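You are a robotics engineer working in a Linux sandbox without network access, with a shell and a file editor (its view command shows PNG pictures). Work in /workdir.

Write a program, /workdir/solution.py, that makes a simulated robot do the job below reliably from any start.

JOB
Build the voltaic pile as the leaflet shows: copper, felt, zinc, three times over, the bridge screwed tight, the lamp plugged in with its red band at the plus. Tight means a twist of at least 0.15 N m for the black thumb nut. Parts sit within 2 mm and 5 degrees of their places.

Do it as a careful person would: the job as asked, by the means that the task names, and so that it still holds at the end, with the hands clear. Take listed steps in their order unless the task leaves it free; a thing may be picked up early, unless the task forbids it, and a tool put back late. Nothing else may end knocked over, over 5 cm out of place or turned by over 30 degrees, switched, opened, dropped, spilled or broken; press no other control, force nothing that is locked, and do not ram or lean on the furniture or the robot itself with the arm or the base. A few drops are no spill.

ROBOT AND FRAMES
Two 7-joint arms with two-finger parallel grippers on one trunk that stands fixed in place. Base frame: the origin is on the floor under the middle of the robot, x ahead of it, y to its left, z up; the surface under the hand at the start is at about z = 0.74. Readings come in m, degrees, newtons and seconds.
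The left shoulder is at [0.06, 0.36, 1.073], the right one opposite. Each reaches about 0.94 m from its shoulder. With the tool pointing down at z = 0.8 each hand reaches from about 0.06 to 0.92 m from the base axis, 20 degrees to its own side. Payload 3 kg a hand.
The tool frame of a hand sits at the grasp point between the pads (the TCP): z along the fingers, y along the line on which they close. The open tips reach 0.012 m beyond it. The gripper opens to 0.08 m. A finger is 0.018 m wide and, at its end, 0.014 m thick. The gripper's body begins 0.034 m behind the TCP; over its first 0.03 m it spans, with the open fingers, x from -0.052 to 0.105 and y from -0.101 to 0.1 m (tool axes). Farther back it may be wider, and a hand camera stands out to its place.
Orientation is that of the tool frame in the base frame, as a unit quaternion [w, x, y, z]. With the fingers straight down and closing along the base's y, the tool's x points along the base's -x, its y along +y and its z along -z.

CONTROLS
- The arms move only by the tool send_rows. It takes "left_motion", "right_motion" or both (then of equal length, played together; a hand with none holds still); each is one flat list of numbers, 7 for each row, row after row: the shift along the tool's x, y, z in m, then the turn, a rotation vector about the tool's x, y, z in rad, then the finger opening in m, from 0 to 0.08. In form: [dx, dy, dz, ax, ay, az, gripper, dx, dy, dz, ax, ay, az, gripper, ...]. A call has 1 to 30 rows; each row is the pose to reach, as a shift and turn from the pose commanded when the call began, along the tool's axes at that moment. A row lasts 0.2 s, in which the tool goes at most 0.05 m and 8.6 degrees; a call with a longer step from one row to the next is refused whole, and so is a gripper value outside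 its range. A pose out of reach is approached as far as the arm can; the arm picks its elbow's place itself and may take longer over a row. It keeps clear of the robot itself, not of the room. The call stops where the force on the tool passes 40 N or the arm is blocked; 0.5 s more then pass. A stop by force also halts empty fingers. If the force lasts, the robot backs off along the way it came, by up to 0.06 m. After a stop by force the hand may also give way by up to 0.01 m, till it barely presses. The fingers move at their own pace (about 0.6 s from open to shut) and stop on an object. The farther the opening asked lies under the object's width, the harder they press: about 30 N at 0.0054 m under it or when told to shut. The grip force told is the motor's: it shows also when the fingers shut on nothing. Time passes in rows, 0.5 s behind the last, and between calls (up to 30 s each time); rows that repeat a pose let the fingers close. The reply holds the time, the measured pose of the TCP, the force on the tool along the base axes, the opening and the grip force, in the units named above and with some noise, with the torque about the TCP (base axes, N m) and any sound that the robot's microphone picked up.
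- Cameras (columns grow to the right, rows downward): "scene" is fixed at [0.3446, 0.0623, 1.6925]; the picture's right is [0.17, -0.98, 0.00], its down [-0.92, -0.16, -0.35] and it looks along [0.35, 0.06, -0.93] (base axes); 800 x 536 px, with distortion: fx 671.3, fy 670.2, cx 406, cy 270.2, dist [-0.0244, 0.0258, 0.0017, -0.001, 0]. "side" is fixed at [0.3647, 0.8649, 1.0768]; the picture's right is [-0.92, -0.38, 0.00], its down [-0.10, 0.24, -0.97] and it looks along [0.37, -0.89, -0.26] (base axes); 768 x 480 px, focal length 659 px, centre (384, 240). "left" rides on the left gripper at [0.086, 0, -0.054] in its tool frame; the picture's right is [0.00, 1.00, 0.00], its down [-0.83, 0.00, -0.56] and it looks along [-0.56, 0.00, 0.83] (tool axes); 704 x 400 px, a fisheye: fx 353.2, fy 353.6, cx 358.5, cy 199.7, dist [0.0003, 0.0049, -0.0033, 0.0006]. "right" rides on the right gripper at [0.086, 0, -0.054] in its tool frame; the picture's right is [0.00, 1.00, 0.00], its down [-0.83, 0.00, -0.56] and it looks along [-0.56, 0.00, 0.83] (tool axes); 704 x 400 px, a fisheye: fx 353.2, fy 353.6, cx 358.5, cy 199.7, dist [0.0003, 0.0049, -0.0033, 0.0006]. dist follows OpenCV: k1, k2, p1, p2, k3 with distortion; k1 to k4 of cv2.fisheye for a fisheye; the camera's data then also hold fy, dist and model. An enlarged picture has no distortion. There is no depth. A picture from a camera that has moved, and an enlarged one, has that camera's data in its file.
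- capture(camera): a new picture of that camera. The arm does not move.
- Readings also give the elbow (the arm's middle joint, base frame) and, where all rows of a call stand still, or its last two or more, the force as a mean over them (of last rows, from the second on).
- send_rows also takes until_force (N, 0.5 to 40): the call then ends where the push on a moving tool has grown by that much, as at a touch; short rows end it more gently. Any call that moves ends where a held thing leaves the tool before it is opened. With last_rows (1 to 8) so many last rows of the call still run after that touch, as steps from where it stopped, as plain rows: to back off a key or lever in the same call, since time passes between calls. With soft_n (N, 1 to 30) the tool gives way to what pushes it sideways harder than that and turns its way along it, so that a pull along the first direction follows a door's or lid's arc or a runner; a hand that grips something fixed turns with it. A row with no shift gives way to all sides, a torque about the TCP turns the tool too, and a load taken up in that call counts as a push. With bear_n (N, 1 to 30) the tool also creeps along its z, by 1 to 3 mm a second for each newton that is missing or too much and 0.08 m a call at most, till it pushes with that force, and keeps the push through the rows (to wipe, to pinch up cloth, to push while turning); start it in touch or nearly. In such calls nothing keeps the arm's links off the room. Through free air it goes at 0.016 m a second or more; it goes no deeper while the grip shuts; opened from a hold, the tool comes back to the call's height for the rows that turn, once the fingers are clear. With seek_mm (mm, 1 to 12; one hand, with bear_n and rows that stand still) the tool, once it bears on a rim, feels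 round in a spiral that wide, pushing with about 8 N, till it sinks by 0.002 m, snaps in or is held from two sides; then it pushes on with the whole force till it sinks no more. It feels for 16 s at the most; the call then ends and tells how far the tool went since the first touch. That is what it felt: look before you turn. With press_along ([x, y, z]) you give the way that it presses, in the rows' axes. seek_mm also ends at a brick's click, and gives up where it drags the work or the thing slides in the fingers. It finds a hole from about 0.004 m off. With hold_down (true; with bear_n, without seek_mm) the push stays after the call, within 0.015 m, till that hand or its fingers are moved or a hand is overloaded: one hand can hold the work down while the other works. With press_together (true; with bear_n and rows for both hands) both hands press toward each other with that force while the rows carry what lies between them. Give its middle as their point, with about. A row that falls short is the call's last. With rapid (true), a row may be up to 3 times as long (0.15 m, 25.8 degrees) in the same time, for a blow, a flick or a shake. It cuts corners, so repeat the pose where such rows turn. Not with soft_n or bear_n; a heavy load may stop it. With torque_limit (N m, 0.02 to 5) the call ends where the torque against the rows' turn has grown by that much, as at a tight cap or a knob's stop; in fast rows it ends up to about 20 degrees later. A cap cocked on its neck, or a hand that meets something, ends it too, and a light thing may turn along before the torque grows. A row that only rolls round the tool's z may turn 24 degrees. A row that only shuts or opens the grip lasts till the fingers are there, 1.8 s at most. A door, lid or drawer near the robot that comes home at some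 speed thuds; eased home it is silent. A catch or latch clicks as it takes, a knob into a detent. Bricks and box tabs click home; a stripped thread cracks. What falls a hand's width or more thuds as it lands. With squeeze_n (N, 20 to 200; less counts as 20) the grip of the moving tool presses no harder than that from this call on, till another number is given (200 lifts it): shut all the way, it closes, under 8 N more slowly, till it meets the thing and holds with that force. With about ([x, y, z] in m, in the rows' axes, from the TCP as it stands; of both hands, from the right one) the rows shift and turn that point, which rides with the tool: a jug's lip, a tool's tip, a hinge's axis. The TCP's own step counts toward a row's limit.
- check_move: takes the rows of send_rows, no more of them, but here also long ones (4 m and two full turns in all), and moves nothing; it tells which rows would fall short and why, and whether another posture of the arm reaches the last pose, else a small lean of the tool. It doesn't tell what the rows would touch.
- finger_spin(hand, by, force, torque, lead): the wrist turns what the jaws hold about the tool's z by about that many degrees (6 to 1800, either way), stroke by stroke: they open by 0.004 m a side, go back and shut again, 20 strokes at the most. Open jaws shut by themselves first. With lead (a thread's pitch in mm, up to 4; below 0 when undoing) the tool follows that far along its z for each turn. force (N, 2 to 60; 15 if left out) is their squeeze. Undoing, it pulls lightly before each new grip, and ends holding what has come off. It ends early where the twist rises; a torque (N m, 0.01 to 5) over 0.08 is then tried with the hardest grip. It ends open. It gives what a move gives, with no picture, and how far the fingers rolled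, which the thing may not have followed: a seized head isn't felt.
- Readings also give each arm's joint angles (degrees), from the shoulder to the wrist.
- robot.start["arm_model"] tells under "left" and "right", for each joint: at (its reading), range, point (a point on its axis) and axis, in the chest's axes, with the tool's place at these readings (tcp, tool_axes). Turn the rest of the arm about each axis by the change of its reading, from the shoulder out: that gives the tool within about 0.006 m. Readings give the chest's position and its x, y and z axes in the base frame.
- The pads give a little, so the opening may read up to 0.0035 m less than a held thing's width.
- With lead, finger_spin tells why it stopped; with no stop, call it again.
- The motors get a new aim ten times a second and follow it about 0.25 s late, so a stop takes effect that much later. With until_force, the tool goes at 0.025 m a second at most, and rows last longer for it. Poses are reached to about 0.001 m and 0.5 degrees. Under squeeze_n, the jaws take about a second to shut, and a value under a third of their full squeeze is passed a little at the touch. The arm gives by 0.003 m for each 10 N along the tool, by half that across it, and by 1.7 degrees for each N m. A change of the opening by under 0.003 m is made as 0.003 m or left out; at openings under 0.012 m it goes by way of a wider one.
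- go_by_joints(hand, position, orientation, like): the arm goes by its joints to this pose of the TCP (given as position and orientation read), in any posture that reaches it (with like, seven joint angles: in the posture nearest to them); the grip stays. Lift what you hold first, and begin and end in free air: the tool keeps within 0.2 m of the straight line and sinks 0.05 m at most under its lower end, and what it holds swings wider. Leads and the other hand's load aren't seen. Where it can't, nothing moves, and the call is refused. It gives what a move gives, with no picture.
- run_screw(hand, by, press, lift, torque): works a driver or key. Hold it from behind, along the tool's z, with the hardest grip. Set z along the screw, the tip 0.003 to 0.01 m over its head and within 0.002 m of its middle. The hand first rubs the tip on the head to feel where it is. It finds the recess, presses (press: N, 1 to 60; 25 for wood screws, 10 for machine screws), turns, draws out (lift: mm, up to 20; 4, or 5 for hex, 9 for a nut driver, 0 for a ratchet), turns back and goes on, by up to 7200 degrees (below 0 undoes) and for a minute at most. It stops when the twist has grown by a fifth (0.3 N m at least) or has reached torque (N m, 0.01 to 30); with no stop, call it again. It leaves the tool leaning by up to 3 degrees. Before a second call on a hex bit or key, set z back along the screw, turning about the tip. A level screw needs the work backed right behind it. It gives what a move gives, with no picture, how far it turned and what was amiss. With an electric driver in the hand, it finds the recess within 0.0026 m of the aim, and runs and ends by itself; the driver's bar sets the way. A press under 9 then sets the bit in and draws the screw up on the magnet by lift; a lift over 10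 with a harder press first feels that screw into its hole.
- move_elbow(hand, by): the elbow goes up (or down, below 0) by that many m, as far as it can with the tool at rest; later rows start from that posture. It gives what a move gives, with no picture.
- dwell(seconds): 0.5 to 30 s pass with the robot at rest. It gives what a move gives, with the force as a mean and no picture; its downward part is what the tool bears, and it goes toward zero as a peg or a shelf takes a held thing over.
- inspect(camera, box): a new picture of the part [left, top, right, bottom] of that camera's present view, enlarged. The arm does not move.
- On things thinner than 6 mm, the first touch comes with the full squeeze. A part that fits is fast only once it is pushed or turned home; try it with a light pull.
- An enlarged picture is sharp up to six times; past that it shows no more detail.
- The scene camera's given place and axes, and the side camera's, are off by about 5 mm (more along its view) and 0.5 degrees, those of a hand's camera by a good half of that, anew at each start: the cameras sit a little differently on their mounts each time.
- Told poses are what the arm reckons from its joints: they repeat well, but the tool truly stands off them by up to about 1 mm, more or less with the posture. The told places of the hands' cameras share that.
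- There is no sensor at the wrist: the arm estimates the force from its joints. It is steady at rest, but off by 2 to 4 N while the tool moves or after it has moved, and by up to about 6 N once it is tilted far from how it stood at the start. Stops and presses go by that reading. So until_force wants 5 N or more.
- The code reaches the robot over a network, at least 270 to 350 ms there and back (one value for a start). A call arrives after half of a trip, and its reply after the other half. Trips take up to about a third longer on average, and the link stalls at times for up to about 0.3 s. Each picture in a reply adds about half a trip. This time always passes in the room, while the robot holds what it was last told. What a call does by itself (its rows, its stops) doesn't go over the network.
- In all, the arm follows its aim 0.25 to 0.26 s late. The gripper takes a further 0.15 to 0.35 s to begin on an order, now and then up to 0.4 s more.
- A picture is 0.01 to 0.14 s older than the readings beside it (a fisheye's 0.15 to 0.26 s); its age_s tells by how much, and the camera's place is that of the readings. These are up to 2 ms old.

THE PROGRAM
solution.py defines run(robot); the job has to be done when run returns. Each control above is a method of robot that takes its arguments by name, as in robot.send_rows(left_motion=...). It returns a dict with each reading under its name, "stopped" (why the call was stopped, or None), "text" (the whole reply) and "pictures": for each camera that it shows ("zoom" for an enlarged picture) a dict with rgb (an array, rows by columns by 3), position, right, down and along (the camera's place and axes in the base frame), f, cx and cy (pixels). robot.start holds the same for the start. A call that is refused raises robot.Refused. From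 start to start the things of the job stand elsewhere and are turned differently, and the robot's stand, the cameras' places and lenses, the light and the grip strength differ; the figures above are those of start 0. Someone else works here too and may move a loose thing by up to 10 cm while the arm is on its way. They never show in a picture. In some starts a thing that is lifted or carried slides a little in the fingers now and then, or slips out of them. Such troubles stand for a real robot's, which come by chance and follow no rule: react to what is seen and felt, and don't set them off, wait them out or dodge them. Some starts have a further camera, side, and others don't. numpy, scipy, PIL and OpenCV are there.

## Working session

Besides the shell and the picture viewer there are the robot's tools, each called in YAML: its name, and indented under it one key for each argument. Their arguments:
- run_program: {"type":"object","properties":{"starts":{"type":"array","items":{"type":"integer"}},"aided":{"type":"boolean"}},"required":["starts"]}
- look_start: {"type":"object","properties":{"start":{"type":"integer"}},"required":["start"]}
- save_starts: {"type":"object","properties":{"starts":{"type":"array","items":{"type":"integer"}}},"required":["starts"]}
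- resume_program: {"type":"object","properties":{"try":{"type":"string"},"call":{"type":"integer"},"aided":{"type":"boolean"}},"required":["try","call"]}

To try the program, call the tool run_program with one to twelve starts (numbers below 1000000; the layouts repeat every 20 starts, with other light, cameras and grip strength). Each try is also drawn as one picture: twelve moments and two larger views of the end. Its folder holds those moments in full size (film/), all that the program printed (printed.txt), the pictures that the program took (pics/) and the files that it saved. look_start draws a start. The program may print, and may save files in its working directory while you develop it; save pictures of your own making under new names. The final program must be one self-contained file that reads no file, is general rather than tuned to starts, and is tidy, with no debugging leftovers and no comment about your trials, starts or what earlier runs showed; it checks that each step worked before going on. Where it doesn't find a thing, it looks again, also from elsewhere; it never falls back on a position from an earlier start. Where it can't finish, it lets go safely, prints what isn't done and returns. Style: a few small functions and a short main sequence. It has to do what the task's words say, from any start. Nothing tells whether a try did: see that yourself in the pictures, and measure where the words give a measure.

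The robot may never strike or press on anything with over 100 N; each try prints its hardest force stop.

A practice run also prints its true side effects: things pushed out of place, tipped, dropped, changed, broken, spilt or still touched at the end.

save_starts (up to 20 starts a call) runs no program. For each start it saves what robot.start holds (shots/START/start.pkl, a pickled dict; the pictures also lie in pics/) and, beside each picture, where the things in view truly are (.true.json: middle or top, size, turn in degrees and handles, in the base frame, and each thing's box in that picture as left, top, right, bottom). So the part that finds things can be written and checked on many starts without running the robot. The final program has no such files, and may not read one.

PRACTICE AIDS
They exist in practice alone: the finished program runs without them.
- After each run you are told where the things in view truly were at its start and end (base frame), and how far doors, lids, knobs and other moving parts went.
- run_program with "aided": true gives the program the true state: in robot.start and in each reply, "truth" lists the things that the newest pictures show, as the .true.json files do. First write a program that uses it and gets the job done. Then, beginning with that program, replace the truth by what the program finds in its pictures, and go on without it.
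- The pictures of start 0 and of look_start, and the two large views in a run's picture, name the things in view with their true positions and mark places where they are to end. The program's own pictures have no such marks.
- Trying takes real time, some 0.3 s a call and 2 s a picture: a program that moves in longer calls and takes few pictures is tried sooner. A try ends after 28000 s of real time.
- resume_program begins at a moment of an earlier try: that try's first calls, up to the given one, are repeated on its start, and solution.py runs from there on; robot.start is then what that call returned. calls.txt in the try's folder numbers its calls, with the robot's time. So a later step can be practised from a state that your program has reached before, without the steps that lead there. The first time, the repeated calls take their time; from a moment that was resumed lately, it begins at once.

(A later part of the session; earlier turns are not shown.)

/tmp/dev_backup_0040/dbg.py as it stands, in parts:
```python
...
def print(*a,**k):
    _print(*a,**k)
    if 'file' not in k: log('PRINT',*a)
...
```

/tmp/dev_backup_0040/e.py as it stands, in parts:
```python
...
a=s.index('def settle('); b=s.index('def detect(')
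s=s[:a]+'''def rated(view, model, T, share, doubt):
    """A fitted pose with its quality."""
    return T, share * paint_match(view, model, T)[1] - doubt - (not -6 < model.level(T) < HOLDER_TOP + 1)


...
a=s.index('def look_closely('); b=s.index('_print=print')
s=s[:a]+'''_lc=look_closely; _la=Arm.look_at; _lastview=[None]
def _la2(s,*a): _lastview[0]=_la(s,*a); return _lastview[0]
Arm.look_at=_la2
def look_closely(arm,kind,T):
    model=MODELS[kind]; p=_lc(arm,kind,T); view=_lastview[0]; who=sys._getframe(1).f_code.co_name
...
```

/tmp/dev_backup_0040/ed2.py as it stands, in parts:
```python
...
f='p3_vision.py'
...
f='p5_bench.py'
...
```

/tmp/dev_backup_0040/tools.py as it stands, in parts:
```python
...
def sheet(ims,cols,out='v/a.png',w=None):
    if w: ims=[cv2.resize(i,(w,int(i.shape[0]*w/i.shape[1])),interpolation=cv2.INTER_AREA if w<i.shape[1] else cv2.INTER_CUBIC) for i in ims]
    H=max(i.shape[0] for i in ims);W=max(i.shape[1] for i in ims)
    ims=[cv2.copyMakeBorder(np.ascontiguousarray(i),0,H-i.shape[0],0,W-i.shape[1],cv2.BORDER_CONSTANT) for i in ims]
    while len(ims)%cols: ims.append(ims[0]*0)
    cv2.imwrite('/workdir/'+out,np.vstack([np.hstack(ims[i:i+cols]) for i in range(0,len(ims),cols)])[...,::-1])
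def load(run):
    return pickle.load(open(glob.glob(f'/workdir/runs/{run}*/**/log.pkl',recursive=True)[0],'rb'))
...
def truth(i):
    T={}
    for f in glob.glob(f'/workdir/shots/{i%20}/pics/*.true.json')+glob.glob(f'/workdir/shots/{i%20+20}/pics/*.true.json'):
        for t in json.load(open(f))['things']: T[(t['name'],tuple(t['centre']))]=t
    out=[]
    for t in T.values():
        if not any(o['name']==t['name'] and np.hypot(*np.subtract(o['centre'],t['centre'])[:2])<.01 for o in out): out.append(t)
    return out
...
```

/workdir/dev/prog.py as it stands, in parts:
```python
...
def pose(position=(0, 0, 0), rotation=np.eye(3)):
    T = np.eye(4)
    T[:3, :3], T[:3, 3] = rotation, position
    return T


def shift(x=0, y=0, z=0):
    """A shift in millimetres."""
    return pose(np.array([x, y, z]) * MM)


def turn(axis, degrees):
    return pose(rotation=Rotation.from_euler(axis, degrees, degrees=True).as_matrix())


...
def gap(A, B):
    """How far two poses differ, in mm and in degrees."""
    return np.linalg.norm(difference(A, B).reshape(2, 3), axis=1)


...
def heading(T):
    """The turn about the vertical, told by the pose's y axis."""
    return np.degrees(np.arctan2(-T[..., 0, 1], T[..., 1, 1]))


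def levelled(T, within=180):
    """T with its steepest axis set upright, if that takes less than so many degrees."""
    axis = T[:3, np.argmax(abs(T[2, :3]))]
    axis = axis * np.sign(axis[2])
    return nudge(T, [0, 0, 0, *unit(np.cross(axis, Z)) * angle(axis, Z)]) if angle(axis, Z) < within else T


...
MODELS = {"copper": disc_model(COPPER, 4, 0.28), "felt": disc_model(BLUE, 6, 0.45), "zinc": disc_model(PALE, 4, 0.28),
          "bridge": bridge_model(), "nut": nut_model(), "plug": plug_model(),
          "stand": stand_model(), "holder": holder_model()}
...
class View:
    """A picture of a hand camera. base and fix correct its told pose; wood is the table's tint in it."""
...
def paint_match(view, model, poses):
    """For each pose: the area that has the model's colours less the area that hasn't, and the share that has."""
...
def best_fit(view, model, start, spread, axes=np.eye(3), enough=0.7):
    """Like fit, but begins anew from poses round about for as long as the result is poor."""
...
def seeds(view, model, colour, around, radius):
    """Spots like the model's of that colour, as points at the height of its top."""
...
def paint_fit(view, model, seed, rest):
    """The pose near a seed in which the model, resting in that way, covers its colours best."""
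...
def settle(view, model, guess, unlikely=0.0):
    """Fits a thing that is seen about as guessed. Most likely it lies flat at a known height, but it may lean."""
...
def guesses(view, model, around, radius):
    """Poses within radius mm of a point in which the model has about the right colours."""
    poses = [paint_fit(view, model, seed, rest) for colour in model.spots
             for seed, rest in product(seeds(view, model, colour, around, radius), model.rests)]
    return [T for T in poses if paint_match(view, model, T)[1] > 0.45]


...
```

run_program:
  starts: [150,151,152,153,154,155,156,157,158,159]

```text
start 150: the program ran to its end; ended at 1475 s after 448 calls; force stops 0; side effects: none; picture: runs/051_start150/film.png
truly, at the start (base frame, m): pile stand middle [0.688, 0.154, 0.78], turned 138.0 degrees; copper disc middle [0.813, 0.443, 0.759], turned -96.0 degrees; felt disc middle [0.669, 0.458, 0.76], turned -96.0 degrees; zinc disc middle [0.663, -0.022, 0.759], turned -90.0 degrees; copper disc middle [0.661, 0.383, 0.759], turned -96.0 degrees; felt disc middle [0.807, -0.022, 0.76], turned -90.0 degrees; zinc disc middle [0.733, 0.375, 0.759], turned -96.0 degrees; copper disc middle [0.735, -0.022, 0.759], turned -90.0 degrees; felt disc middle [0.804, 0.367, 0.76], turned -96.0 degrees; zinc disc middle [0.741, 0.45, 0.759], turned -96.0 degrees; brass bridge middle [0.785, -0.09, 0.759], turned 0.0 degrees; black thumb nut middle [0.772, -0.151, 0.755], turned 29.0 degrees; black thumb nut middle [0.831, -0.139, 0.755], turned 109.0 degrees; lamp plug middle [0.612, -0.097, 0.755], turned 180.0 degrees; disc board middle [0.737, 0.413, 0.75], turned -96.0 degrees; fittings board middle [0.735, -0.075, 0.753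], turned -90.0 degrees
truly, at the end (base frame, m): pile stand middle [0.688, 0.154, 0.78], turned 138.0 degrees; copper disc middle [0.733, 0.113, 0.767], turned -129.0 degrees; felt disc middle [0.733, 0.113, 0.785], turned -126.0 degrees; zinc disc middle [0.734, 0.113, 0.79], turned -92.0 degrees; copper disc middle [0.733, 0.113, 0.78], turned -131.0 degrees; felt disc middle [0.733, 0.112, 0.799], turned -70.0 degrees; zinc disc middle [0.733, 0.112, 0.777], turned -121.0 degrees; copper disc middle [0.733, 0.113, 0.794], turned -91.0 degrees; felt disc middle [0.733, 0.113, 0.772], turned -122.0 degrees; zinc disc middle [0.734, 0.112, 0.804], turned -104.0 degrees; brass bridge middle [0.707, 0.137, 0.809], turned 137.0 degrees; black thumb nut middle [0.733, 0.112, 0.817], turned 71.0 degrees; black thumb nut middle [0.679, 0.162, 0.818], turned -33.0 degrees; lamp plug middle [0.63, 0.207, 0.771], turned 138.0 degrees; disc board middle [0.737, 0.412, 0.75], turned -96.0 degrees
Step 9: the part slipped out of the fingers.
Step 12: the part slipped out of the fingers.
The pile is built.

start 151: the program ran to its end; ended at 1124 s after 340 calls; force stops 0; side effects: none; picture: runs/051_start151/film.png
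truly, at the start (base frame, m): pile stand middle [0.647, -0.002, 0.78], turned -169.0 degrees; copper disc middle [0.711, 0.305, 0.759], turned -91.0 degrees; felt disc middle [0.567, 0.308, 0.76], turned -91.0 degrees; zinc disc middle [0.563, -0.172, 0.759], turned -90.0 degrees; copper disc middle [0.566, 0.232, 0.759], turned -91.0 degrees; felt disc middle [0.707, -0.172, 0.76], turned -90.0 degrees; zinc disc middle [0.638, 0.23, 0.759], turned -91.0 degrees; copper disc middle [0.635, -0.172, 0.759], turned -90.0 degrees; felt disc middle [0.71, 0.229, 0.76], turned -91.0 degrees; zinc disc middle [0.639, 0.306, 0.759], turned -91.0 degrees; brass bridge middle [0.685, -0.24, 0.759], turned 0.0 degrees; black thumb nut middle [0.7, -0.294, 0.755], turned -90.0 degrees; black thumb nut middle [0.625, -0.294, 0.755], turned -90.0 degrees; lamp plug middle [0.487, -0.224, 0.75], turned 20.0 degrees; fittings board middle [0.635, -0.225, 0.753], turned -90.0 degrees; disc board middle [0.638, 0.268, 0.75], turned -91.0 degrees
truly, at the end (base frame, m): pile stand middle [0.646, -0.003, 0.78], turned -168.0 degrees; copper disc middle [0.707, 0.01, 0.795], turned -129.0 degrees; felt disc middle [0.707, 0.01, 0.772], turned -118.0 degrees; zinc disc middle [0.707, 0.01, 0.791], turned -78.0 degrees; copper disc middle [0.707, 0.01, 0.781], turned -108.0 degrees; felt disc middle [0.706, 0.01, 0.786], turned -74.0 degrees; zinc disc middle [0.707, 0.01, 0.777], turned -112.0 degrees; copper disc middle [0.707, 0.01, 0.767], turned -77.0 degrees; felt disc middle [0.707, 0.01, 0.8], turned -128.0 degrees; zinc disc middle [0.707, 0.01, 0.804], turned -116.0 degrees; brass bridge middle [0.67, 0.003, 0.809], turned 11.0 degrees; black thumb nut middle [0.707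, 0.01, 0.818], turned -1.0 degrees; black thumb nut middle [0.634, -0.005, 0.818], turned 67.0 degrees; lamp plug middle [0.57, -0.018, 0.771], turned -168.0 degrees; orange t-shirt middle [0.589, 0.597, 0.771], its own corners (two of the hem, then the upper outer ends) [[0.621, 0.608, 0.749], [0.595, 0.615, 0.741], [0.531, 0.683, 0.741], [0.616, 0.497, 0.742]], the middle of its top edge [0.545, 0.58, 0.742], 21% lying open; fittings board middle [0.635, -0.225, 0.753], turned -90.0 degrees
The pile is built.

start 152: the program ran to its end; ended at 1266 s after 382 calls; force stops 0; side effects: none; picture: runs/051_start152/film.png
truly, at the start (base frame, m): pile stand middle [0.648, 0.018, 0.78], turned -164.0 degrees; copper disc middle [0.799, 0.294, 0.759], turned -82.0 degrees; felt disc middle [0.656, 0.274, 0.76], turned -82.0 degrees; zinc disc middle [0.663, -0.171, 0.759], turned -91.0 degrees; copper disc middle [0.667, 0.199, 0.759], turned -82.0 degrees; felt disc middle [0.807, -0.172, 0.76], turned -90.0 degrees; zinc disc middle [0.738, 0.209, 0.759], turned -82.0 degrees; copper disc middle [0.735, -0.172, 0.759], turned -90.0 degrees; felt disc middle [0.809, 0.218, 0.76], turned -82.0 degrees; zinc disc middle [0.728, 0.284, 0.759], turned -82.0 degrees; brass bridge middle [0.785, -0.24, 0.759], turned 0.0 degrees; black thumb nut middle [0.832, -0.29, 0.755], turned -121.0 degrees; black thumb nut middle [0.756, -0.295, 0.755], turned 116.0 degrees; lamp plug middle [0.642, -0.205, 0.758], turned 58.0 degrees; fittings board middle [0.735, -0.225, 0.753], turned -90.0 degrees; disc board middle [0.733, 0.246, 0.75], turned -82.0 degrees
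truly, at the end (base frame, m): pile stand middle [0.648, 0.018, 0.78], turned -164.0 degrees; copper disc middle [0.707, 0.035, 0.78], turned -107.0 degrees; felt disc middle [0.707, 0.035, 0.772], turned -96.0 degrees; zinc disc middle [0.707, 0.034, 0.79], turned -83.0 degrees; copper disc middle [0.707, 0.035, 0.794], turned -97.0 degrees; felt disc middle [0.707, 0.035, 0.799], turned -58.0 degrees; zinc disc middle [0.707, 0.035, 0.777], turned -94.0 degrees; copper disc middle [0.707, 0.035, 0.767], turned -74.0 degrees; felt disc middle [0.707, 0.035, 0.785], turned -113.0 degrees; zinc disc middle [0.708, 0.036, 0.804], turned -59.0 degrees; brass bridge middle [0.672, 0.025, 0.809], turned 16.0 degrees; black thumb nut middle [0.636, 0.015, 0.818], turned 103.0 degrees; black thumb nut middle [0.707, 0.035, 0.817], turned 139.0 degrees; lamp plug middle [0.573, -0.003, 0.771], turned -164.0 degrees; orange t-shirt middle [0.689, 0.597, 0.771], its own corners (two of the hem, then the upper outer ends) [[0.721, 0.608, 0.749], [0.695, 0.615, 0.741], [0.631, 0.683, 0.741], [0.716, 0.497, 0.742]], the middle of its top edge [0.645, 0.58, 0.742], 21% lying open
Trying again: the stand isn't to be seen.
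Step 9: the part slipped out of the fingers.
The pile is built.

start 153: the program ran to its end; ended at 1247 s after 390 calls; force stops 0; side effects: none; picture: runs/051_start153/film.png
truly, at the start (base frame, m): pile stand middle [0.594, 0.029, 0.78], turned -156.0 degrees; copper disc middle [0.747, 0.318, 0.759], turned -83.0 degrees; felt disc middle [0.604, 0.299, 0.76], turned -83.0 degrees; zinc disc middle [0.623, -0.17, 0.759], turned -88.0 degrees; copper disc middle [0.614, 0.224, 0.759], turned -83.0 degrees; felt disc middle [0.767, -0.166, 0.76], turned -88.0 degrees; zinc disc middle [0.685, 0.233, 0.759], turned -83.0 degrees; copper disc middle [0.695, -0.168, 0.759], turned -88.0 degrees; felt disc middle [0.757, 0.243, 0.76], turned -83.0 degrees; zinc disc middle [0.675, 0.309, 0.759], turned -83.0 degrees; brass bridge middle [0.747, -0.235, 0.759], turned 2.0 degrees; black thumb nut middle [0.764, -0.288, 0.755], turned -88.0 degrees; black thumb nut middle [0.689, -0.29, 0.755], turned -88.0 degrees; lamp plug middle [0.54, -0.282, 0.75], turned -86.0 degrees; disc board middle [0.68, 0.271, 0.75], turned -83.0 degrees; fittings board middle [0.697, -0.221, 0.753], turned -88.0 degrees
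truly, at the end (base frame, m): pile stand middle [0.594, 0.029, 0.78], turned -156.0 degrees; copper disc middle [0.65, 0.054, 0.78], turned -105.0 degrees; felt disc middle [0.65, 0.054, 0.785], turned -90.0 degrees; zinc disc middle [0.65, 0.054, 0.777], turned -67.0 degrees; copper disc middle [0.651, 0.055, 0.794], turned -97.0 degrees; felt disc middle [0.65, 0.054, 0.799], turned -53.0 degrees; zinc disc middle [0.65, 0.054, 0.79], turned -90.0 degrees; copper disc middle [0.65, 0.054, 0.767], turned -71.0 degrees; felt disc middle [0.65, 0.054, 0.772], turned -96.0 degrees; zinc disc middle [0.65, 0.054, 0.804], turned -94.0 degrees; brass bridge middle [0.617, 0.04, 0.809], turned 24.0 degrees; black thumb nut middle [0.651, 0.054, 0.817], turned -57.0 degrees; black thumb nut middle [0.583, 0.024, 0.818], turned 99.0 degrees; lamp plug middle [0.523, -0.003, 0.771], turned -156.0 degrees; orange t-shirt middle [0.639, 0.597, 0.771], its own corners (two of the hem, then the upper outer ends) [[0.671, 0.608, 0.749], [0.645, 0.615, 0.741], [0.581, 0.683, 0.741], [0.666, 0.497, 0.742]], the middle of its top edge [0.595, 0.58, 0.742], 21% lying open; disc board middle [0.68, 0.271, 0.75], turned -83.0 degrees
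Step 13: the plug is no longer where it was.
The pile is built.

start 154: the program ran to its end; ended at 1287 s after 410 calls; force stops 0; side effects: none; picture: runs/051_start154/film.png
truly, at the start (base frame, m): pile stand middle [0.606, 0.146, 0.78], turned -179.0 degrees; copper disc middle [0.714, 0.355, 0.759], turned -91.0 degrees; felt disc middle [0.57, 0.357, 0.76], turned -91.0 degrees; zinc disc middle [0.563, -0.122, 0.759], turned -90.0 degrees; copper disc middle [0.569, 0.281, 0.759], turned -91.0 degrees; felt disc middle [0.707, -0.122, 0.76], turned -90.0 degrees; zinc disc middle [0.641, 0.28, 0.759], turned -91.0 degrees; copper disc middle [0.635, -0.122, 0.759], turned -90.0 degrees; felt disc middle [0.713, 0.279, 0.76], turned -91.0 degrees; zinc disc middle [0.642, 0.356, 0.759], turned -91.0 degrees; brass bridge middle [0.685, -0.19, 0.759], turned 0.0 degrees; black thumb nut middle [0.7, -0.244, 0.755], turned -90.0 degrees; black thumb nut middle [0.625, -0.244, 0.755], turned -90.0 degrees; lamp plug middle [0.474, -0.21, 0.75], turned 39.0 degrees; fittings board middle [0.635, -0.175, 0.753], turned -90.0 degrees; disc board middle [0.642, 0.318, 0.75], turned -91.0 degrees
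truly, at the end (base frame, m): pile stand middle [0.606, 0.146, 0.78], turned -179.0 degrees; copper disc middle [0.668, 0.147, 0.781], turned -113.0 degrees; felt disc middle [0.668, 0.147, 0.772], turned -98.0 degrees; zinc disc middle [0.668, 0.147, 0.805], turned -54.0 degrees; copper disc middle [0.668, 0.147, 0.795], turned -103.0 degrees; felt disc middle [0.668, 0.147, 0.8], turned -59.0 degrees; zinc disc middle [0.668, 0.148, 0.777], turned -96.0 degrees; copper disc middle [0.668, 0.147, 0.767], turned -58.0 degrees; felt disc middle [0.668, 0.147, 0.786], turned -140.0 degrees; zinc disc middle [0.668, 0.148, 0.791], turned -108.0 degrees; brass bridge middle [0.631, 0.147, 0.809], turned 1.0 degrees; black thumb nut middle [0.668, 0.147, 0.818], turned 46.0 degrees; black thumb nut middle [0.594, 0.146, 0.818], turned 73.0 degrees; lamp plug middle [0.528, 0.144, 0.771], turned -179.0 degrees; orange t-shirt middle [0.589, 0.647, 0.771], its own corners (two of the hem, then the upper outer ends) [[0.621, 0.658, 0.749], [0.595, 0.665, 0.741], [0.531, 0.733, 0.741], [0.616, 0.547, 0.742]], the middle of its top edge [0.545, 0.63, 0.742], 21% lying open; disc board middle [0.642, 0.318, 0.75], turned -91.0 degrees
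Step 1: the part slipped out of the fingers.
Step 5: the part slipped out of the fingers.
The pile is built.

start 155: the program ran to its end; ended at 1321 s after 421 calls; force stops 0; side effects: none; picture: runs/051_start155/film.png
truly, at the start (base frame, m): pile stand middle [0.626, 0.027, 0.78], turned -172.0 degrees; copper disc middle [0.749, 0.298, 0.759], turned -90.0 degrees; felt disc middle [0.605, 0.298, 0.76], turned -90.0 degrees; zinc disc middle [0.621, -0.173, 0.759], turned -87.0 degrees; copper disc middle [0.604, 0.222, 0.759], turned -90.0 degrees; felt disc middle [0.765, -0.167, 0.76], turned -87.0 degrees; zinc disc middle [0.676, 0.222, 0.759], turned -90.0 degrees; copper disc middle [0.693, -0.17, 0.759], turned -87.0 degrees; felt disc middle [0.748, 0.222, 0.76], turned -90.0 degrees; zinc disc middle [0.677, 0.298, 0.759], turned -90.0 degrees; brass bridge middle [0.746, -0.236, 0.759], turned 3.0 degrees; black thumb nut middle [0.783, -0.297, 0.755], turned 83.0 degrees; black thumb nut middle [0.688, -0.293, 0.755], turned -87.0 degrees; lamp plug middle [0.52, -0.151, 0.75], turned 146.0 degrees; disc board middle [0.676, 0.26, 0.75], turned -90.0 degrees; fittings board middle [0.695, -0.223, 0.753], turned -87.0 degrees
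truly, at the end (base frame, m): pile stand middle [0.624, 0.027, 0.78], turned -172.0 degrees; copper disc middle [0.685, 0.036, 0.767], turned -104.0 degrees; felt disc middle [0.685, 0.035, 0.772], turned -102.0 degrees; zinc disc middle [0.686, 0.036, 0.777], turned -70.0 degrees; copper disc middle [0.685, 0.035, 0.795], turned -90.0 degrees; felt disc middle [0.685, 0.036, 0.8], turned -50.0 degrees; zinc disc middle [0.686, 0.036, 0.804], turned -105.0 degrees; copper disc middle [0.686, 0.035, 0.781], turned -61.0 degrees; felt disc middle [0.685, 0.035, 0.786], turned -95.0 degrees; zinc disc middle [0.685, 0.036, 0.791], turned -111.0 degrees; brass bridge middle [0.65, 0.031, 0.809], turned -172.0 degrees; black thumb nut middle [0.612, 0.025, 0.818], turned -92.0 degrees; black thumb nut middle [0.686, 0.035, 0.818], turned 4.0 degrees; lamp plug middle [0.547, 0.017, 0.771], turned -172.0 degrees; orange t-shirt middle [0.639, 0.597, 0.771], its own corners (two of the hem, then the upper outer ends) [[0.671, 0.608, 0.749], [0.645, 0.615, 0.741], [0.581, 0.683, 0.741], [0.666, 0.497, 0.742]], the middle of its top edge [0.595, 0.58, 0.742], 21% lying open; disc board middle [0.676, 0.26, 0.75], turned -90.0 degrees
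Step 10: the part slipped out of the fingers.
Step 10: the part slipped out of the fingers.
Step 13: the fingers didn't close well on the plug.
The pile is built.

start 156: the program ran to its end; ended at 1158 s after 358 calls; force stops 0; side effects: none; picture: runs/051_start156/film.png
truly, at the start (base frame, m): pile stand middle [0.567, 0.051, 0.78], turned -169.0 degrees; copper disc middle [0.709, 0.348, 0.759], turned -87.0 degrees; felt disc middle [0.566, 0.34, 0.76], turned -87.0 degrees; zinc disc middle [0.563, -0.122, 0.759], turned -90.0 degrees; copper disc middle [0.57, 0.264, 0.759], turned -87.0 degrees; felt disc middle [0.707, -0.122, 0.76], turned -90.0 degrees; zinc disc middle [0.642, 0.268, 0.759], turned -87.0 degrees; copper disc middle [0.635, -0.122, 0.759], turned -90.0 degrees; felt disc middle [0.714, 0.272, 0.76], turned -87.0 degrees; zinc disc middle [0.638, 0.344, 0.759], turned -87.0 degrees; brass bridge middle [0.685, -0.19, 0.759], turned 0.0 degrees; black thumb nut middle [0.61, -0.252, 0.755], turned 47.0 degrees; black thumb nut middle [0.604, -0.203, 0.755], turned -45.0 degrees; lamp plug middle [0.504, -0.221, 0.754], turned 149.0 degrees; fittings board middle [0.635, -0.175, 0.753], turned -90.0 degrees; disc board middle [0.64, 0.306, 0.75], turned -87.0 degrees
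truly, at the end (base frame, m): pile stand middle [0.567, 0.051, 0.78], turned -169.0 degrees; copper disc middle [0.627, 0.063, 0.795], turned -114.0 degrees; felt disc middle [0.627, 0.063, 0.772], turned -120.0 degrees; zinc disc middle [0.628, 0.063, 0.777], turned -73.0 degrees; copper disc middle [0.628, 0.063, 0.767], turned -110.0 degrees; felt disc middle [0.628, 0.063, 0.799], turned -46.0 degrees; zinc disc middle [0.627, 0.063, 0.791], turned -109.0 degrees; copper disc middle [0.628, 0.063, 0.781], turned -76.0 degrees; felt disc middle [0.628, 0.063, 0.786], turned -128.0 degrees; zinc disc middle [0.628, 0.062, 0.804], turned -124.0 degrees; brass bridge middle [0.591, 0.056, 0.809], turned 11.0 degrees; black thumb nut middle [0.628, 0.063, 0.818], turned 135.0 degrees; black thumb nut middle [0.555, 0.048, 0.818], turned 172.0 degrees; lamp plug middle [0.49, 0.036, 0.771], turned -169.0 degrees; orange t-shirt middle [0.589, 0.647, 0.771], its own corners (two of the hem, then the upper outer ends) [[0.621, 0.658, 0.749], [0.595, 0.665, 0.741], [0.531, 0.733, 0.741], [0.616, 0.547, 0.742]], the middle of its top edge [0.545, 0.63, 0.742], 21% lying open; disc board middle [0.64, 0.306, 0.75], turned -87.0 degrees
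The pile is built.

start 157: the program ran to its end; ended at 1219 s after 384 calls; force stops 0; side effects: none; picture: runs/051_start157/film.png
truly, at the start (base frame, m): pile stand middle [0.552, 0.097, 0.78], turned 161.0 degrees; copper disc middle [0.718, 0.335, 0.759], turned -92.0 degrees; felt disc middle [0.574, 0.341, 0.76], turned -92.0 degrees; zinc disc middle [0.575, -0.125, 0.759], turned -91.0 degrees; copper disc middle [0.571, 0.265, 0.759], turned -92.0 degrees; felt disc middle [0.719, -0.128, 0.76], turned -91.0 degrees; zinc disc middle [0.643, 0.262, 0.759], turned -92.0 degrees; copper disc middle [0.647, -0.127, 0.759], turned -91.0 degrees; felt disc middle [0.715, 0.259, 0.76], turned -92.0 degrees; zinc disc middle [0.646, 0.338, 0.759], turned -92.0 degrees; brass bridge middle [0.696, -0.196, 0.759], turned -1.0 degrees; black thumb nut middle [0.693, -0.244, 0.755], turned 46.0 degrees; black thumb nut middle [0.635, -0.249, 0.755], turned -91.0 degrees; lamp plug middle [0.52, -0.238, 0.755], turned 179.0 degrees; disc board middle [0.645, 0.3, 0.75], turned -92.0 degrees; fittings board middle [0.646, -0.18, 0.753], turned -91.0 degrees
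truly, at the end (base frame, m): pile stand middle [0.552, 0.097, 0.78], turned 161.0 degrees; copper disc middle [0.61, 0.077, 0.795], turned -127.0 degrees; felt disc middle [0.61, 0.077, 0.786], turned -130.0 degrees; zinc disc middle [0.61, 0.076, 0.777], turned -80.0 degrees; copper disc middle [0.61, 0.076, 0.781], turned -118.0 degrees; felt disc middle [0.61, 0.077, 0.8], turned -44.0 degrees; zinc disc middle [0.61, 0.076, 0.805], turned -122.0 degrees; copper disc middle [0.61, 0.076, 0.767], turned -75.0 degrees; felt disc middle [0.61, 0.077, 0.772], turned -117.0 degrees; zinc disc middle [0.61, 0.077, 0.791], turned -120.0 degrees; brass bridge middle [0.575, 0.088, 0.809], turned 161.0 degrees; black thumb nut middle [0.54, 0.101, 0.818], turned -167.0 degrees; black thumb nut middle [0.61, 0.076, 0.818], turned 59.0 degrees; lamp plug middle [0.478, 0.122, 0.771], turned 161.0 degrees; orange t-shirt middle [0.589, 0.647, 0.771], its own corners (two of the hem, then the upper outer ends) [[0.621, 0.658, 0.749], [0.595, 0.665, 0.741], [0.531, 0.733, 0.741], [0.616, 0.547, 0.742]], the middle of its top edge [0.545, 0.63, 0.742], 21% lying open; disc board middle [0.645, 0.3, 0.75], turned -92.0 degrees
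The pile is built.

start 158: the program ran to its end; ended at 1462 s after 469 calls; force stops 0; side effects: none; picture: runs/051_start158/film.png
truly, at the start (base frame, m): pile stand middle [0.649, -0.012, 0.78], turned 6.0 degrees; copper disc middle [0.745, 0.292, 0.759], turned -88.0 degrees; felt disc middle [0.602, 0.287, 0.76], turned -88.0 degrees; zinc disc middle [0.612, -0.179, 0.759], turned -85.0 degrees; copper disc middle [0.604, 0.212, 0.759], turned -88.0 degrees; felt disc middle [0.755, -0.167, 0.76], turned -85.0 degrees; zinc disc middle [0.676, 0.214, 0.759], turned -88.0 degrees; copper disc middle [0.684, -0.173, 0.759], turned -85.0 degrees; felt disc middle [0.748, 0.216, 0.76], turned -88.0 degrees; zinc disc middle [0.674, 0.29, 0.759], turned -88.0 degrees; brass bridge middle [0.739, -0.237, 0.759], turned 5.0 degrees; black thumb nut middle [0.728, -0.3, 0.755], turned -165.0 degrees; black thumb nut middle [0.684, -0.295, 0.755], turned -85.0 degrees; lamp plug middle [0.534, -0.213, 0.75], turned 91.0 degrees; disc board middle [0.675, 0.252, 0.75], turned -88.0 degrees; fittings board middle [0.688, -0.226, 0.753], turned -85.0 degrees
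truly, at the end (base frame, m): pile stand middle [0.648, -0.012, 0.78], turned 6.0 degrees; copper disc middle [0.587, -0.019, 0.767], turned -124.0 degrees; felt disc middle [0.586, -0.019, 0.785], turned -126.0 degrees; zinc disc middle [0.586, -0.019, 0.804], turned -78.0 degrees; copper disc middle [0.587, -0.019, 0.78], turned -115.0 degrees; felt disc middle [0.587, -0.019, 0.772], turned -64.0 degrees; zinc disc middle [0.587, -0.019, 0.79], turned -116.0 degrees; copper disc middle [0.586, -0.019, 0.794], turned -58.0 degrees; felt disc middle [0.586, -0.019, 0.799], turned -120.0 degrees; zinc disc middle [0.586, -0.019, 0.777], turned -120.0 degrees; brass bridge middle [0.622, -0.015, 0.809], turned 6.0 degrees; black thumb nut middle [0.66, -0.011, 0.818], turned 4.0 degrees; black thumb nut middle [0.586, -0.019, 0.817], turned 122.0 degrees; lamp plug middle [0.725, -0.004, 0.771], turned 6.0 degrees; orange t-shirt middle [0.639, 0.597, 0.771], its own corners (two of the hem, then the upper outer ends) [[0.671, 0.608, 0.749], [0.645, 0.615, 0.741], [0.581, 0.683, 0.741], [0.666, 0.497, 0.742]], the middle of its top edge [0.595, 0.58, 0.742], 21% lying open; fittings board middle [0.688, -0.226, 0.753], turned -85.0 degrees
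Step 11: the fingers didn't close well on the nut.
The pile is built.

start 159: the program ran to its end; ended at 1147 s after 356 calls; force stops 0; side effects: none; picture: runs/051_start159/film.png
truly, at the start (base frame, m): pile stand middle [0.64, 0.113, 0.78], turned 5.0 degrees; copper disc middle [0.715, 0.36, 0.759], turned -97.0 degrees; felt disc middle [0.572, 0.378, 0.76], turned -97.0 degrees; zinc disc middle [0.544, -0.129, 0.759], turned -86.0 degrees; copper disc middle [0.562, 0.303, 0.759], turned -97.0 degrees; felt disc middle [0.688, -0.118, 0.76], turned -86.0 degrees; zinc disc middle [0.634, 0.294, 0.759], turned -97.0 degrees; copper disc middle [0.616, -0.124, 0.759], turned -86.0 degrees; felt disc middle [0.705, 0.285, 0.76], turned -97.0 degrees; zinc disc middle [0.643, 0.369, 0.759], turned -97.0 degrees; brass bridge middle [0.671, -0.188, 0.759], turned 4.0 degrees; black thumb nut middle [0.667, -0.25, 0.755], turned 79.0 degrees; black thumb nut middle [0.615, -0.246, 0.755], turned -86.0 degrees; lamp plug middle [0.504, -0.221, 0.756], turned -176.0 degrees; fittings board middle [0.62, -0.177, 0.753], turned -86.0 degrees; disc board middle [0.639, 0.331, 0.75], turned -97.0 degrees
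truly, at the end (base frame, m): pile stand middle [0.64, 0.113, 0.78], turned 5.0 degrees; copper disc middle [0.578, 0.107, 0.767], turned -121.0 degrees; felt disc middle [0.579, 0.107, 0.786], turned -129.0 degrees; zinc disc middle [0.578, 0.107, 0.777], turned -64.0 degrees; copper disc middle [0.579, 0.107, 0.781], turned -123.0 degrees; felt disc middle [0.579, 0.107, 0.799], turned -79.0 degrees; zinc disc middle [0.578, 0.107, 0.804], turned -121.0 degrees; copper disc middle [0.578, 0.108, 0.794], turned -63.0 degrees; felt disc middle [0.579, 0.107, 0.772], turned -114.0 degrees; zinc disc middle [0.578, 0.107, 0.79], turned -127.0 degrees; brass bridge middle [0.614, 0.111, 0.809], turned 5.0 degrees; black thumb nut middle [0.578, 0.107, 0.817], turned 74.0 degrees; black thumb nut middle [0.652, 0.114, 0.818], turned 85.0 degrees; lamp plug middle [0.717, 0.12, 0.771], turned 5.0 degrees; orange t-shirt middle [0.589, 0.647, 0.771], its own corners (two of the hem, then the upper outer ends) [[0.621, 0.658, 0.749], [0.595, 0.665, 0.741], [0.531, 0.733, 0.741], [0.616, 0.547, 0.742]], the middle of its top edge [0.545, 0.63, 0.742], 21% lying open; disc board middle [0.639, 0.331, 0.75], turned -97.0 degrees
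The pile is built.
```

```bash
cd /workdir/dev; cat > lint.py <<'EOF'
import ast,builtins,symtable,re,sys
src=open('/workdir/solution.py').read(); tree=ast.parse(src)
top=symtable.symtable(src,'s','exec'); G={s.get_name() for s in top.get_symbols() if s.is_assigned() or s.is_imported() or s.is_namespace()}
def walk(t):
    for s in t.get_symbols():
        if s.is_global() and s.is_referenced() and s.get_name() not in G and not hasattr(builtins,s.get_name()): print('undefined',t.get_name(),s.get_name())
    for c in t.get_children(): walk(c)
walk(top)
names=[n.id for n in ast.walk(tree) if isinstance(n,ast.Name) and isinstance(n.ctx,ast.Load)]; attrs=[n.attr for n in ast.walk(tree) if isinstance(n,ast.Attribute) and isinstance(n.ctx,ast.Load)]
print('unused globals',[g for g in G if g not in names])
for c in ast.walk(tree):
    if isinstance(c,ast.ClassDef): print(c.name,'unused methods',[f.name for f in c.body if isinstance(f,ast.FunctionDef) and f.name not in attrs and not f.name.startswith('__')])
    if isinstance(c,ast.FunctionDef):
        L={n.id for n in ast.walk(c) if isinstance(n,ast.Name) and isinstance(n.ctx,ast.Load)}; S={n.id for n in ast.walk(c) if isinstance(n,ast.Name) and isinstance(n.ctx,ast.Store)}|{a.arg for a in c.args.args}
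        u=S-L-{'_','self'}
        if u: print('unused locals',c.name,u)
print('unused attrs',{n.attr for n in ast.walk(tree) if isinstance(n,ast.Attribute) and isinstance(n.ctx,ast.Store)}-set(attrs))
print('longest',sorted([(c.end_lineno-c.lineno+1,c.name) for c in ast.walk(tree) if isinstance(c,ast.FunctionDef)])[-5:])
EOF
python3 lint.py; head -75 ../runs/051_start152/calls.txt | awk '{printf "%s:%s ",$1,$4}'; echo; ls ../runs/051_start152/pics/*.png | sed 's/.*\///' | head -40 | tr '\n' ' '
```

```text
unused globals ['run']
Mishap unused methods []
Model unused methods []
View unused methods []
Arm unused methods []
Part unused methods []
Relief unused methods []
Bench unused methods []
Route unused methods []
unused locals screw_on {'step'}
unused locals plug_in {'step', 'bench'}
unused attrs set()
longest [(21, 'plug_model'), (24, 'grips'), (24, 'pick_up'), (24, 'seek_edges'), (27, 'calibrate')]
1:send_rows 2:send_rows 3:capture 4:send_rows 5:capture 6:send_rows 7:capture 8:send_rows 9:capture 10:send_rows 11:capture 12:send_rows 13:capture 14:send_rows 15:capture 16:inspect 17:send_rows 18:inspect 19:send_rows 20:inspect 21:move_elbow 22:send_rows 23:inspect 24:send_rows 25:send_rows 26:inspect 27:send_rows 28:send_rows 29:inspect 30:send_rows 31:send_rows 32:capture 33:send_rows 34:capture 35:send_rows 36:capture 37:inspect 38:send_rows 39:inspect 40:send_rows 41:inspect 42:send_rows 43:inspect 44:send_rows 45:inspect 46:send_rows 47:send_rows 48:inspect 49:send_rows 50:inspect 51:inspect 52:inspect 53:inspect 54:inspect 55:send_rows 56:inspect 57:inspect 58:send_rows 59:inspect 60:inspect 61:inspect 62:send_rows 63:inspect 64:send_rows 65:inspect 66:inspect 67:send_rows 68:inspect 69:inspect 70:send_rows 71:move_elbow 72:send_rows 73:inspect 74:inspect 75:inspect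 
000_left.png 000_right.png 000_scene.png 000_side.png 004_left.png 006_left.png 009_left.png 011_left.png 014_left.png 016_left.png 019_left.png 020_zoom.png 022_zoom.png 025_zoom.png 029_zoom.png 032_zoom.png 036_zoom.png 040_right.png 043_right.png 045_right.png 046_zoom.png 049_zoom.png 051_zoom.png 054_zoom.png 056_zoom.png 060_zoom.png 063_zoom.png 064_zoom.png 065_zoom.png 066_zoom.png 068_zoom.png 071_zoom.png 072_zoom.png 075_zoom.png 076_zoom.png 077_zoom.png 080_zoom.png 083_zoom.png 084_zoom.png 087_zoom.png 
```

```bash
cd /workdir/dev; export OMP_NUM_THREADS=1; cat > e18.py <<'EOF'
import json,sys
from tools import *
import prog as P
from prog import np
np.set_printoptions(suppress=True,precision=2,linewidth=200)
d='../runs/051_start152/pics/'
def get(n):
    p=json.load(open(d+n+'.json')); p['rgb']=cv2.imread(d+n+'.png')[...,::-1]; return p
ims=[]
for first,ns in (('004_left',['004_left','006_left','016_left','019_left']),('040_right',['040_right','043_right','045_right'])):
    wood=P.View(get(first)).wood; print('wood',np.array(wood))
    for n in ns:
        v=P.View(get(n),wood=wood); m=P.MODELS['stand']; T=P.pose((.648,.018,.76))@P.turn('z',-164)
        spot=np.array([.65,.08,.74]); S=P.seeds(v,m,P.DARK,spot,280)
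        G=[P.paint_fit(v,m,s,m.rests[0]) for s in S]
        print(n,'true paint',round(P.paint_match(v,m,T)[1],2),'seeds',S[:,:2].tolist() and S[:,:2].round(2).tolist(),[ (round(P.paint_match(v,m,g)[1],2),round(P.heading(g)),round(P.settle(v,m,g)[1],2)) for g in G])
        ims+=[get(n)['rgb'].copy(),np.repeat((v.colours[P.DARK]*255).astype(np.uint8)[...,None],3,2)]
sheet(ims,4,w=380)
EOF
python3 e18.py
```

```text
wood [0.15 0.37]
004_left true paint 0.55 seeds [[0.59, 0.04], [0.67, 0.28]] [(np.float64(0.69), -164, np.float64(0.09)), (np.float64(0.37), -17, np.float64(0.02))]
006_left true paint 0.82 seeds [[0.6, 0.01], [0.86, 0.14], [0.74, -0.13]] [(np.float64(0.85), -163, np.float64(0.21)), (np.float64(0.37), -22, np.float64(0.02)), (np.float64(0.31), -14, np.float64(0.04))]
016_left true paint 0.82 seeds [[0.6, 0.01], [0.87, 0.14], [0.74, -0.13]] [(np.float64(0.84), -163, np.float64(0.22)), (np.float64(0.36), -47, np.float64(0.02)), (np.float64(0.31), -15, np.float64(0.03))]
019_left true paint 0.83 seeds [[0.6, 0.0]] [(np.float64(0.87), -164, np.float64(0.25))]
wood [0.15 0.37]
040_right true paint 0.68 seeds [[0.59, 0.0]] [(np.float64(0.7), -115, np.float64(0.07))]
043_right true paint 0.82 seeds [[0.65, 0.02]] [(np.float64(0.82), -164, np.float64(0.23))]
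045_right true paint 0.84 seeds [[0.59, 0.0], [0.55, 0.2], [0.87, 0.04]] [(np.float64(0.89), -164, np.float64(0.33)), (np.float64(0.38), -141, np.float64(0.0)), (np.float64(0.5), -125, np.float64(0.03))]
```

View /workdir/v/a.png

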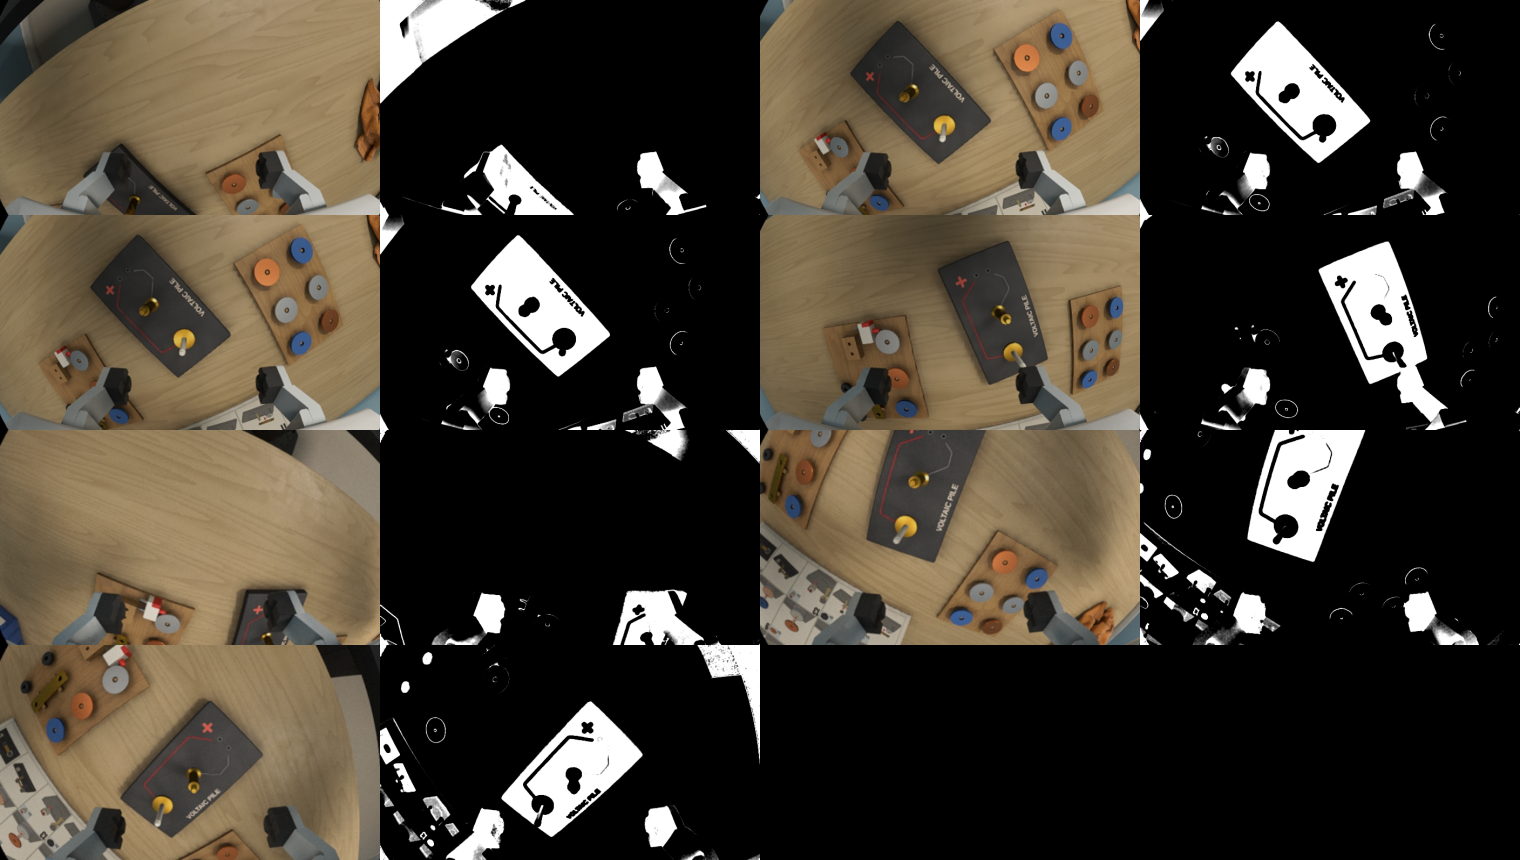

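```bash
cd /workdir/dev; export OMP_NUM_THREADS=1; cat > e19.py <<'EOF'
import json,sys
from tools import *
import prog as P
from prog import np
np.set_printoptions(suppress=True,precision=2,linewidth=200)
m=P.MODELS['stand']
for d in sorted(sum([glob.glob(f'../runs/{r}*') for r in sys.argv[1].split(',')],[])):
    i=int(d.split('start')[1]); t=[t for t in truth(i) if t['name']=='pile stand'][0]; T0=P.pose((*t['centre'][:2],.76))@P.turn('z',t['yaw'])
    fs=sorted([f for f in glob.glob(d+'/pics/*.png') if not f.split('/')[-1].startswith('000')],key=lambda f:int(f.split('/')[-1].split('_')[0]))
    def get(f):
        p=json.load(open(f[:-4]+'.json')); p['rgb']=cv2.imread(f)[...,::-1]; return p
    out=[]
    for side in('left','right'):
        ws=[f for f in fs[:30] if side in f.split('/')[-1]]; wood=P.View(get(ws[0])).wood
        for f in ws[1:]:
            v=P.View(get(f),wood=wood); G=P.guesses(v,m,np.array([.65,.08,.74]),280)
            G=sorted(G,key=lambda g:-P.paint_match(v,m,g)[0])
            if not G: out.append(f'{side[0]} none'); continue
            S,q=P.settle(v,m,G[0]); a,b=P.gap(T0,G[0]); c,e=P.gap(T0,P.levelled(S))
            out.append(f'{side[0]} n{len(G)} p{P.paint_match(v,m,G[0])[1]:.2f} {a:.0f}/{b:.0f} q{q:.2f} {c:.0f}/{e:.0f}')
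    print(i,' | '.join(out))
EOF
(python3 e19.py 045,046,049 > /tmp/a.txt 2>&1 &); python3 e19.py 050,051 > /tmp/b.txt 2>&1; sleep 10; cat /tmp/a.txt /tmp/b.txt | cut -c1-260
```

```text
130 l n1 p0.84 4/1 q0.52 1/0 | r n2 p0.87 8/1 q0.32 6/0
131 l n1 p0.83 6/0 q0.24 5/0 | l n1 p0.84 3/0 q0.28 2/1 | r n1 p0.79 1/0 q0.47 2/1
134 l n1 p0.81 5/0 q0.52 3/0 | r n2 p0.91 5/0 q0.55 2/0
136 l n1 p0.84 3/1 q0.46 2/1 | r n3 p0.75 3/0 q0.55 3/0
120 l n1 p0.86 7/0 q0.56 6/0 | r n1 p0.89 4/1 q0.57 1/0
121 l n1 p0.75 2/2 q0.35 3/0 | r n1 p0.90 3/0 q0.43 5/0
122 l n1 p0.91 2/1 q0.54 7/0 | r n1 p0.85 3/1 q0.48 1/0
123 l n1 p0.91 11/1 q0.58 8/1 | r n2 p0.90 1/0 q0.62 2/0
124 l n1 p0.80 2/2 q0.32 5/1 | r n2 p0.88 6/0 q0.47 3/0
125 l n1 p0.92 6/1 q0.70 3/1 | r n1 p0.78 3/1 q0.40 5/1
126 l n1 p0.91 3/1 q0.42 5/0 | r n1 p0.90 7/1 q0.51 9/0
127 l n1 p0.90 2/1 q0.42 2/0 | r n2 p0.89 3/1 q0.55 4/0
128 l n1 p0.87 2/1 q0.53 3/0 | r n2 p0.90 1/1 q0.50 3/0
129 l n1 p0.87 5/2 q0.50 3/1 | r n3 p0.88 7/1 q0.47 3/0
132 l n1 p0.90 9/1 q0.60 6/0 | r n1 p0.82 6/1 q0.49 3/0
133 l n1 p0.89 6/1 q0.47 6/1 | r n2 p0.75 2/1 q0.27 2/1
135 l n1 p0.90 3/0 q0.46 2/0 | r n1 p0.82 2/1 q0.57 1/0
137 l n1 p0.73 9/1 q0.44 5/0 | r n2 p0.84 6/1 q0.62 3/1
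138 l n1 p0.91 5/0 q0.41 2/0 | r n1 p0.84 6/1 q0.41 7/0
139 l n1 p0.90 4/1 q0.49 3/0 | r n2 p0.90 2/1 q0.47 2/0
140 l n1 p0.89 5/0 q0.58 3/0 | r n1 p0.90 4/0 q0.51 1/0
141 l n2 p0.75 5/3 q0.33 7/0 | r n2 p0.89 4/0 q0.55 5/0
142 l n1 p0.90 1/0 q0.47 3/0 | r n1 p0.87 4/1 q0.52 3/0
143 l n1 p0.90 9/0 q0.48 8/0 | r n1 p0.90 7/0 q0.58 4/0
144 l n1 p0.79 5/1 q0.42 3/0 | r n2 p0.88 6/1 q0.43 4/0
145 l n1 p0.92 3/2 q0.68 2/0 | r n1 p0.76 5/1 q0.49 4/0
146 l n1 p0.92 4/0 q0.59 2/1 | r n2 p0.89 3/0 q0.53 4/0
147 l n1 p0.89 6/1 q0.41 3/0 | r n2 p0.88 6/1 q0.40 3/0
148 l n2 p0.89 6/0 q0.48 4/0 | r n2 p0.90 4/0 q0.45 1/0
149 l n1 p0.87 8/1 q0.52 5/0 | r n2 p0.88 6/1 q0.45 4/0
150 l n1 p0.88 4/0 q0.59 1/0 | r n1 p0.90 3/0 q0.55 1/0
151 l n1 p0.88 7/1 q0.40 3/1 | r n1 p0.79 2/1 q0.43 2/0
152 l n1 p0.85 6/1 q0.21 6/1 | l n1 p0.87 3/1 q0.27 3/2 | l n1 p0.82 16/1 q0.18 13/0 | l n2 p0.85 8/0 q0.28 6/1 | l n1 p0.84 6/1 q0.22 6/1 | l n1 p0.87 4/0 q0.25 3/2 | r n1 p0.82 3/0 q0.23 4/0 | r n2 p0.89 5/0 q0.33 6/0
153 l n1 p0.90 4/0 q0.55 4/0 | r n1 p0.76 2/0 q0.56 6/0
154 l n1 p0.80 5/0 q0.44 7/0 | r n3 p0.91 4/0 q0.61 1/0
155 l n1 p0.91 3/0 q0.45 3/0 | r n2 p0.82 3/0 q0.49 5/0
156 l n1 p0.84 4/0 q0.51 3/0 | r n2 p0.76 2/0 q0.48 1/0
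157 l n3 p0.74 3/3 q0.21 6/1 | l n2 p0.77 3/2 q0.13 13/0 | l n3 p0.89 3/0 q0.37 8/0 | r n2 p0.86 1/1 q0.66 1/0
158 l n2 p0.90 3/1 q0.50 5/0 | r n1 p0.82 7/0 q0.39 3/1
159 l n1 p0.90 2/1 q0.45 5/0 | r n1 p0.90 6/0 q0.41 4/1
```

```bash
cd /workdir/dev; export OMP_NUM_THREADS=1; cat > e20.py <<'EOF'
import json,sys
from tools import *
import prog as P
from prog import np
m=P.MODELS['stand']; R=[]
for d in sorted(sum([glob.glob(f'../runs/{r}*') for r in sys.argv[1].split(',')],[])):
    i=int(d.split('start')[1]); t=[t for t in truth(i) if t['name']=='pile stand'][0]; T0=P.pose((*t['centre'][:2],.76))@P.turn('z',t['yaw'])
    fs=sorted([f for f in glob.glob(d+'/pics/*.png') if not f.split('/')[-1].startswith('000')],key=lambda f:int(f.split('/')[-1].split('_')[0]))
    def get(f):
        p=json.load(open(f[:-4]+'.json')); p['rgb']=cv2.imread(f)[...,::-1]; return p
    for side in('left','right'):
        ws=[f for f in fs[:30] if side in f.split('/')[-1]]; wood=P.View(get(ws[0])).wood
        v=P.View(get(ws[-1]),wood=wood); z=P.View(get(fs[fs.index(ws[-1])+1]),wood=wood)
        G=P.guesses(v,m,np.array([.65,.08,.74]),280); G.sort(key=lambda g:-P.paint_match(v,m,g)[0])
        row=[]; sp=np.array([5,5,3,1,1,2])
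        for s in (G[0],G[0]@P.shift(12,10),G[0]@P.turn('z',180),G[0]@P.turn('z',25)):
            T,q=P.best_fit(z,m,s,sp,enough=.5); row+=[q,*P.gap(T0,P.levelled(T))]
        R.append(row+[P.paint_match(v,m,G[1])[1] if len(G)>1 else 0])
R=np.array(R); np.set_printoptions(suppress=True,precision=2,linewidth=200)
print('guess(q,mm,deg) | shifted 16mm | flipped | turned | second paint'); print(np.percentile(R,[0,5,50,95,100],axis=0))
EOF
(python3 e20.py 045,046,049 > /tmp/a.txt 2>&1 &); python3 e20.py 050,051 > /tmp/b.txt 2>&1; sleep 15; cat /tmp/a.txt /tmp/b.txt | cut -c1-260
```

```text
guess(q,mm,deg) | shifted 16mm | flipped | turned | second paint
[[  0.9    1.36   0.     0.16   1.92   0.01   0.19   1.51 179.15   0.07   3.42  21.19   0.  ]
 [  0.95   1.76   0.03   0.2    2.69   0.03   0.2    1.77 179.3    0.07   4.64  21.45   0.  ]
 [  0.99   3.31   0.24   0.39  11.04   0.35   0.27   3.58 179.72   0.1   10.93  24.68   0.  ]
 [  1.     7.64   0.65   0.98  20.86   0.94   0.32   7.77 179.98   0.13  16.28  28.4    0.58]
 [  1.     8.35   0.76   0.99  22.94   1.     0.34   8.35 179.99   0.14  22.95  29.49   0.63]]
guess(q,mm,deg) | shifted 16mm | flipped | turned | second paint
[[  0.91   0.97   0.     0.17   1.75   0.     0.18   0.58 179.19   0.07   2.28  20.12   0.  ]
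 [  0.95   1.43   0.02   0.18   3.12   0.01   0.21   1.37 179.41   0.08   4.16  21.16   0.  ]
 [  0.99   3.87   0.26   0.38  10.98   0.24   0.27   3.91 179.76   0.09   9.4   24.76   0.  ]
 [  1.     7.75   0.55   0.99  21.32   0.8    0.32   7.84 179.98   0.13  15.35  29.65   0.6 ]
 [  1.     8.35   0.82   1.    23.62   1.32   0.33   8.37 179.99   0.14  18.18  31.05   0.62]]
```

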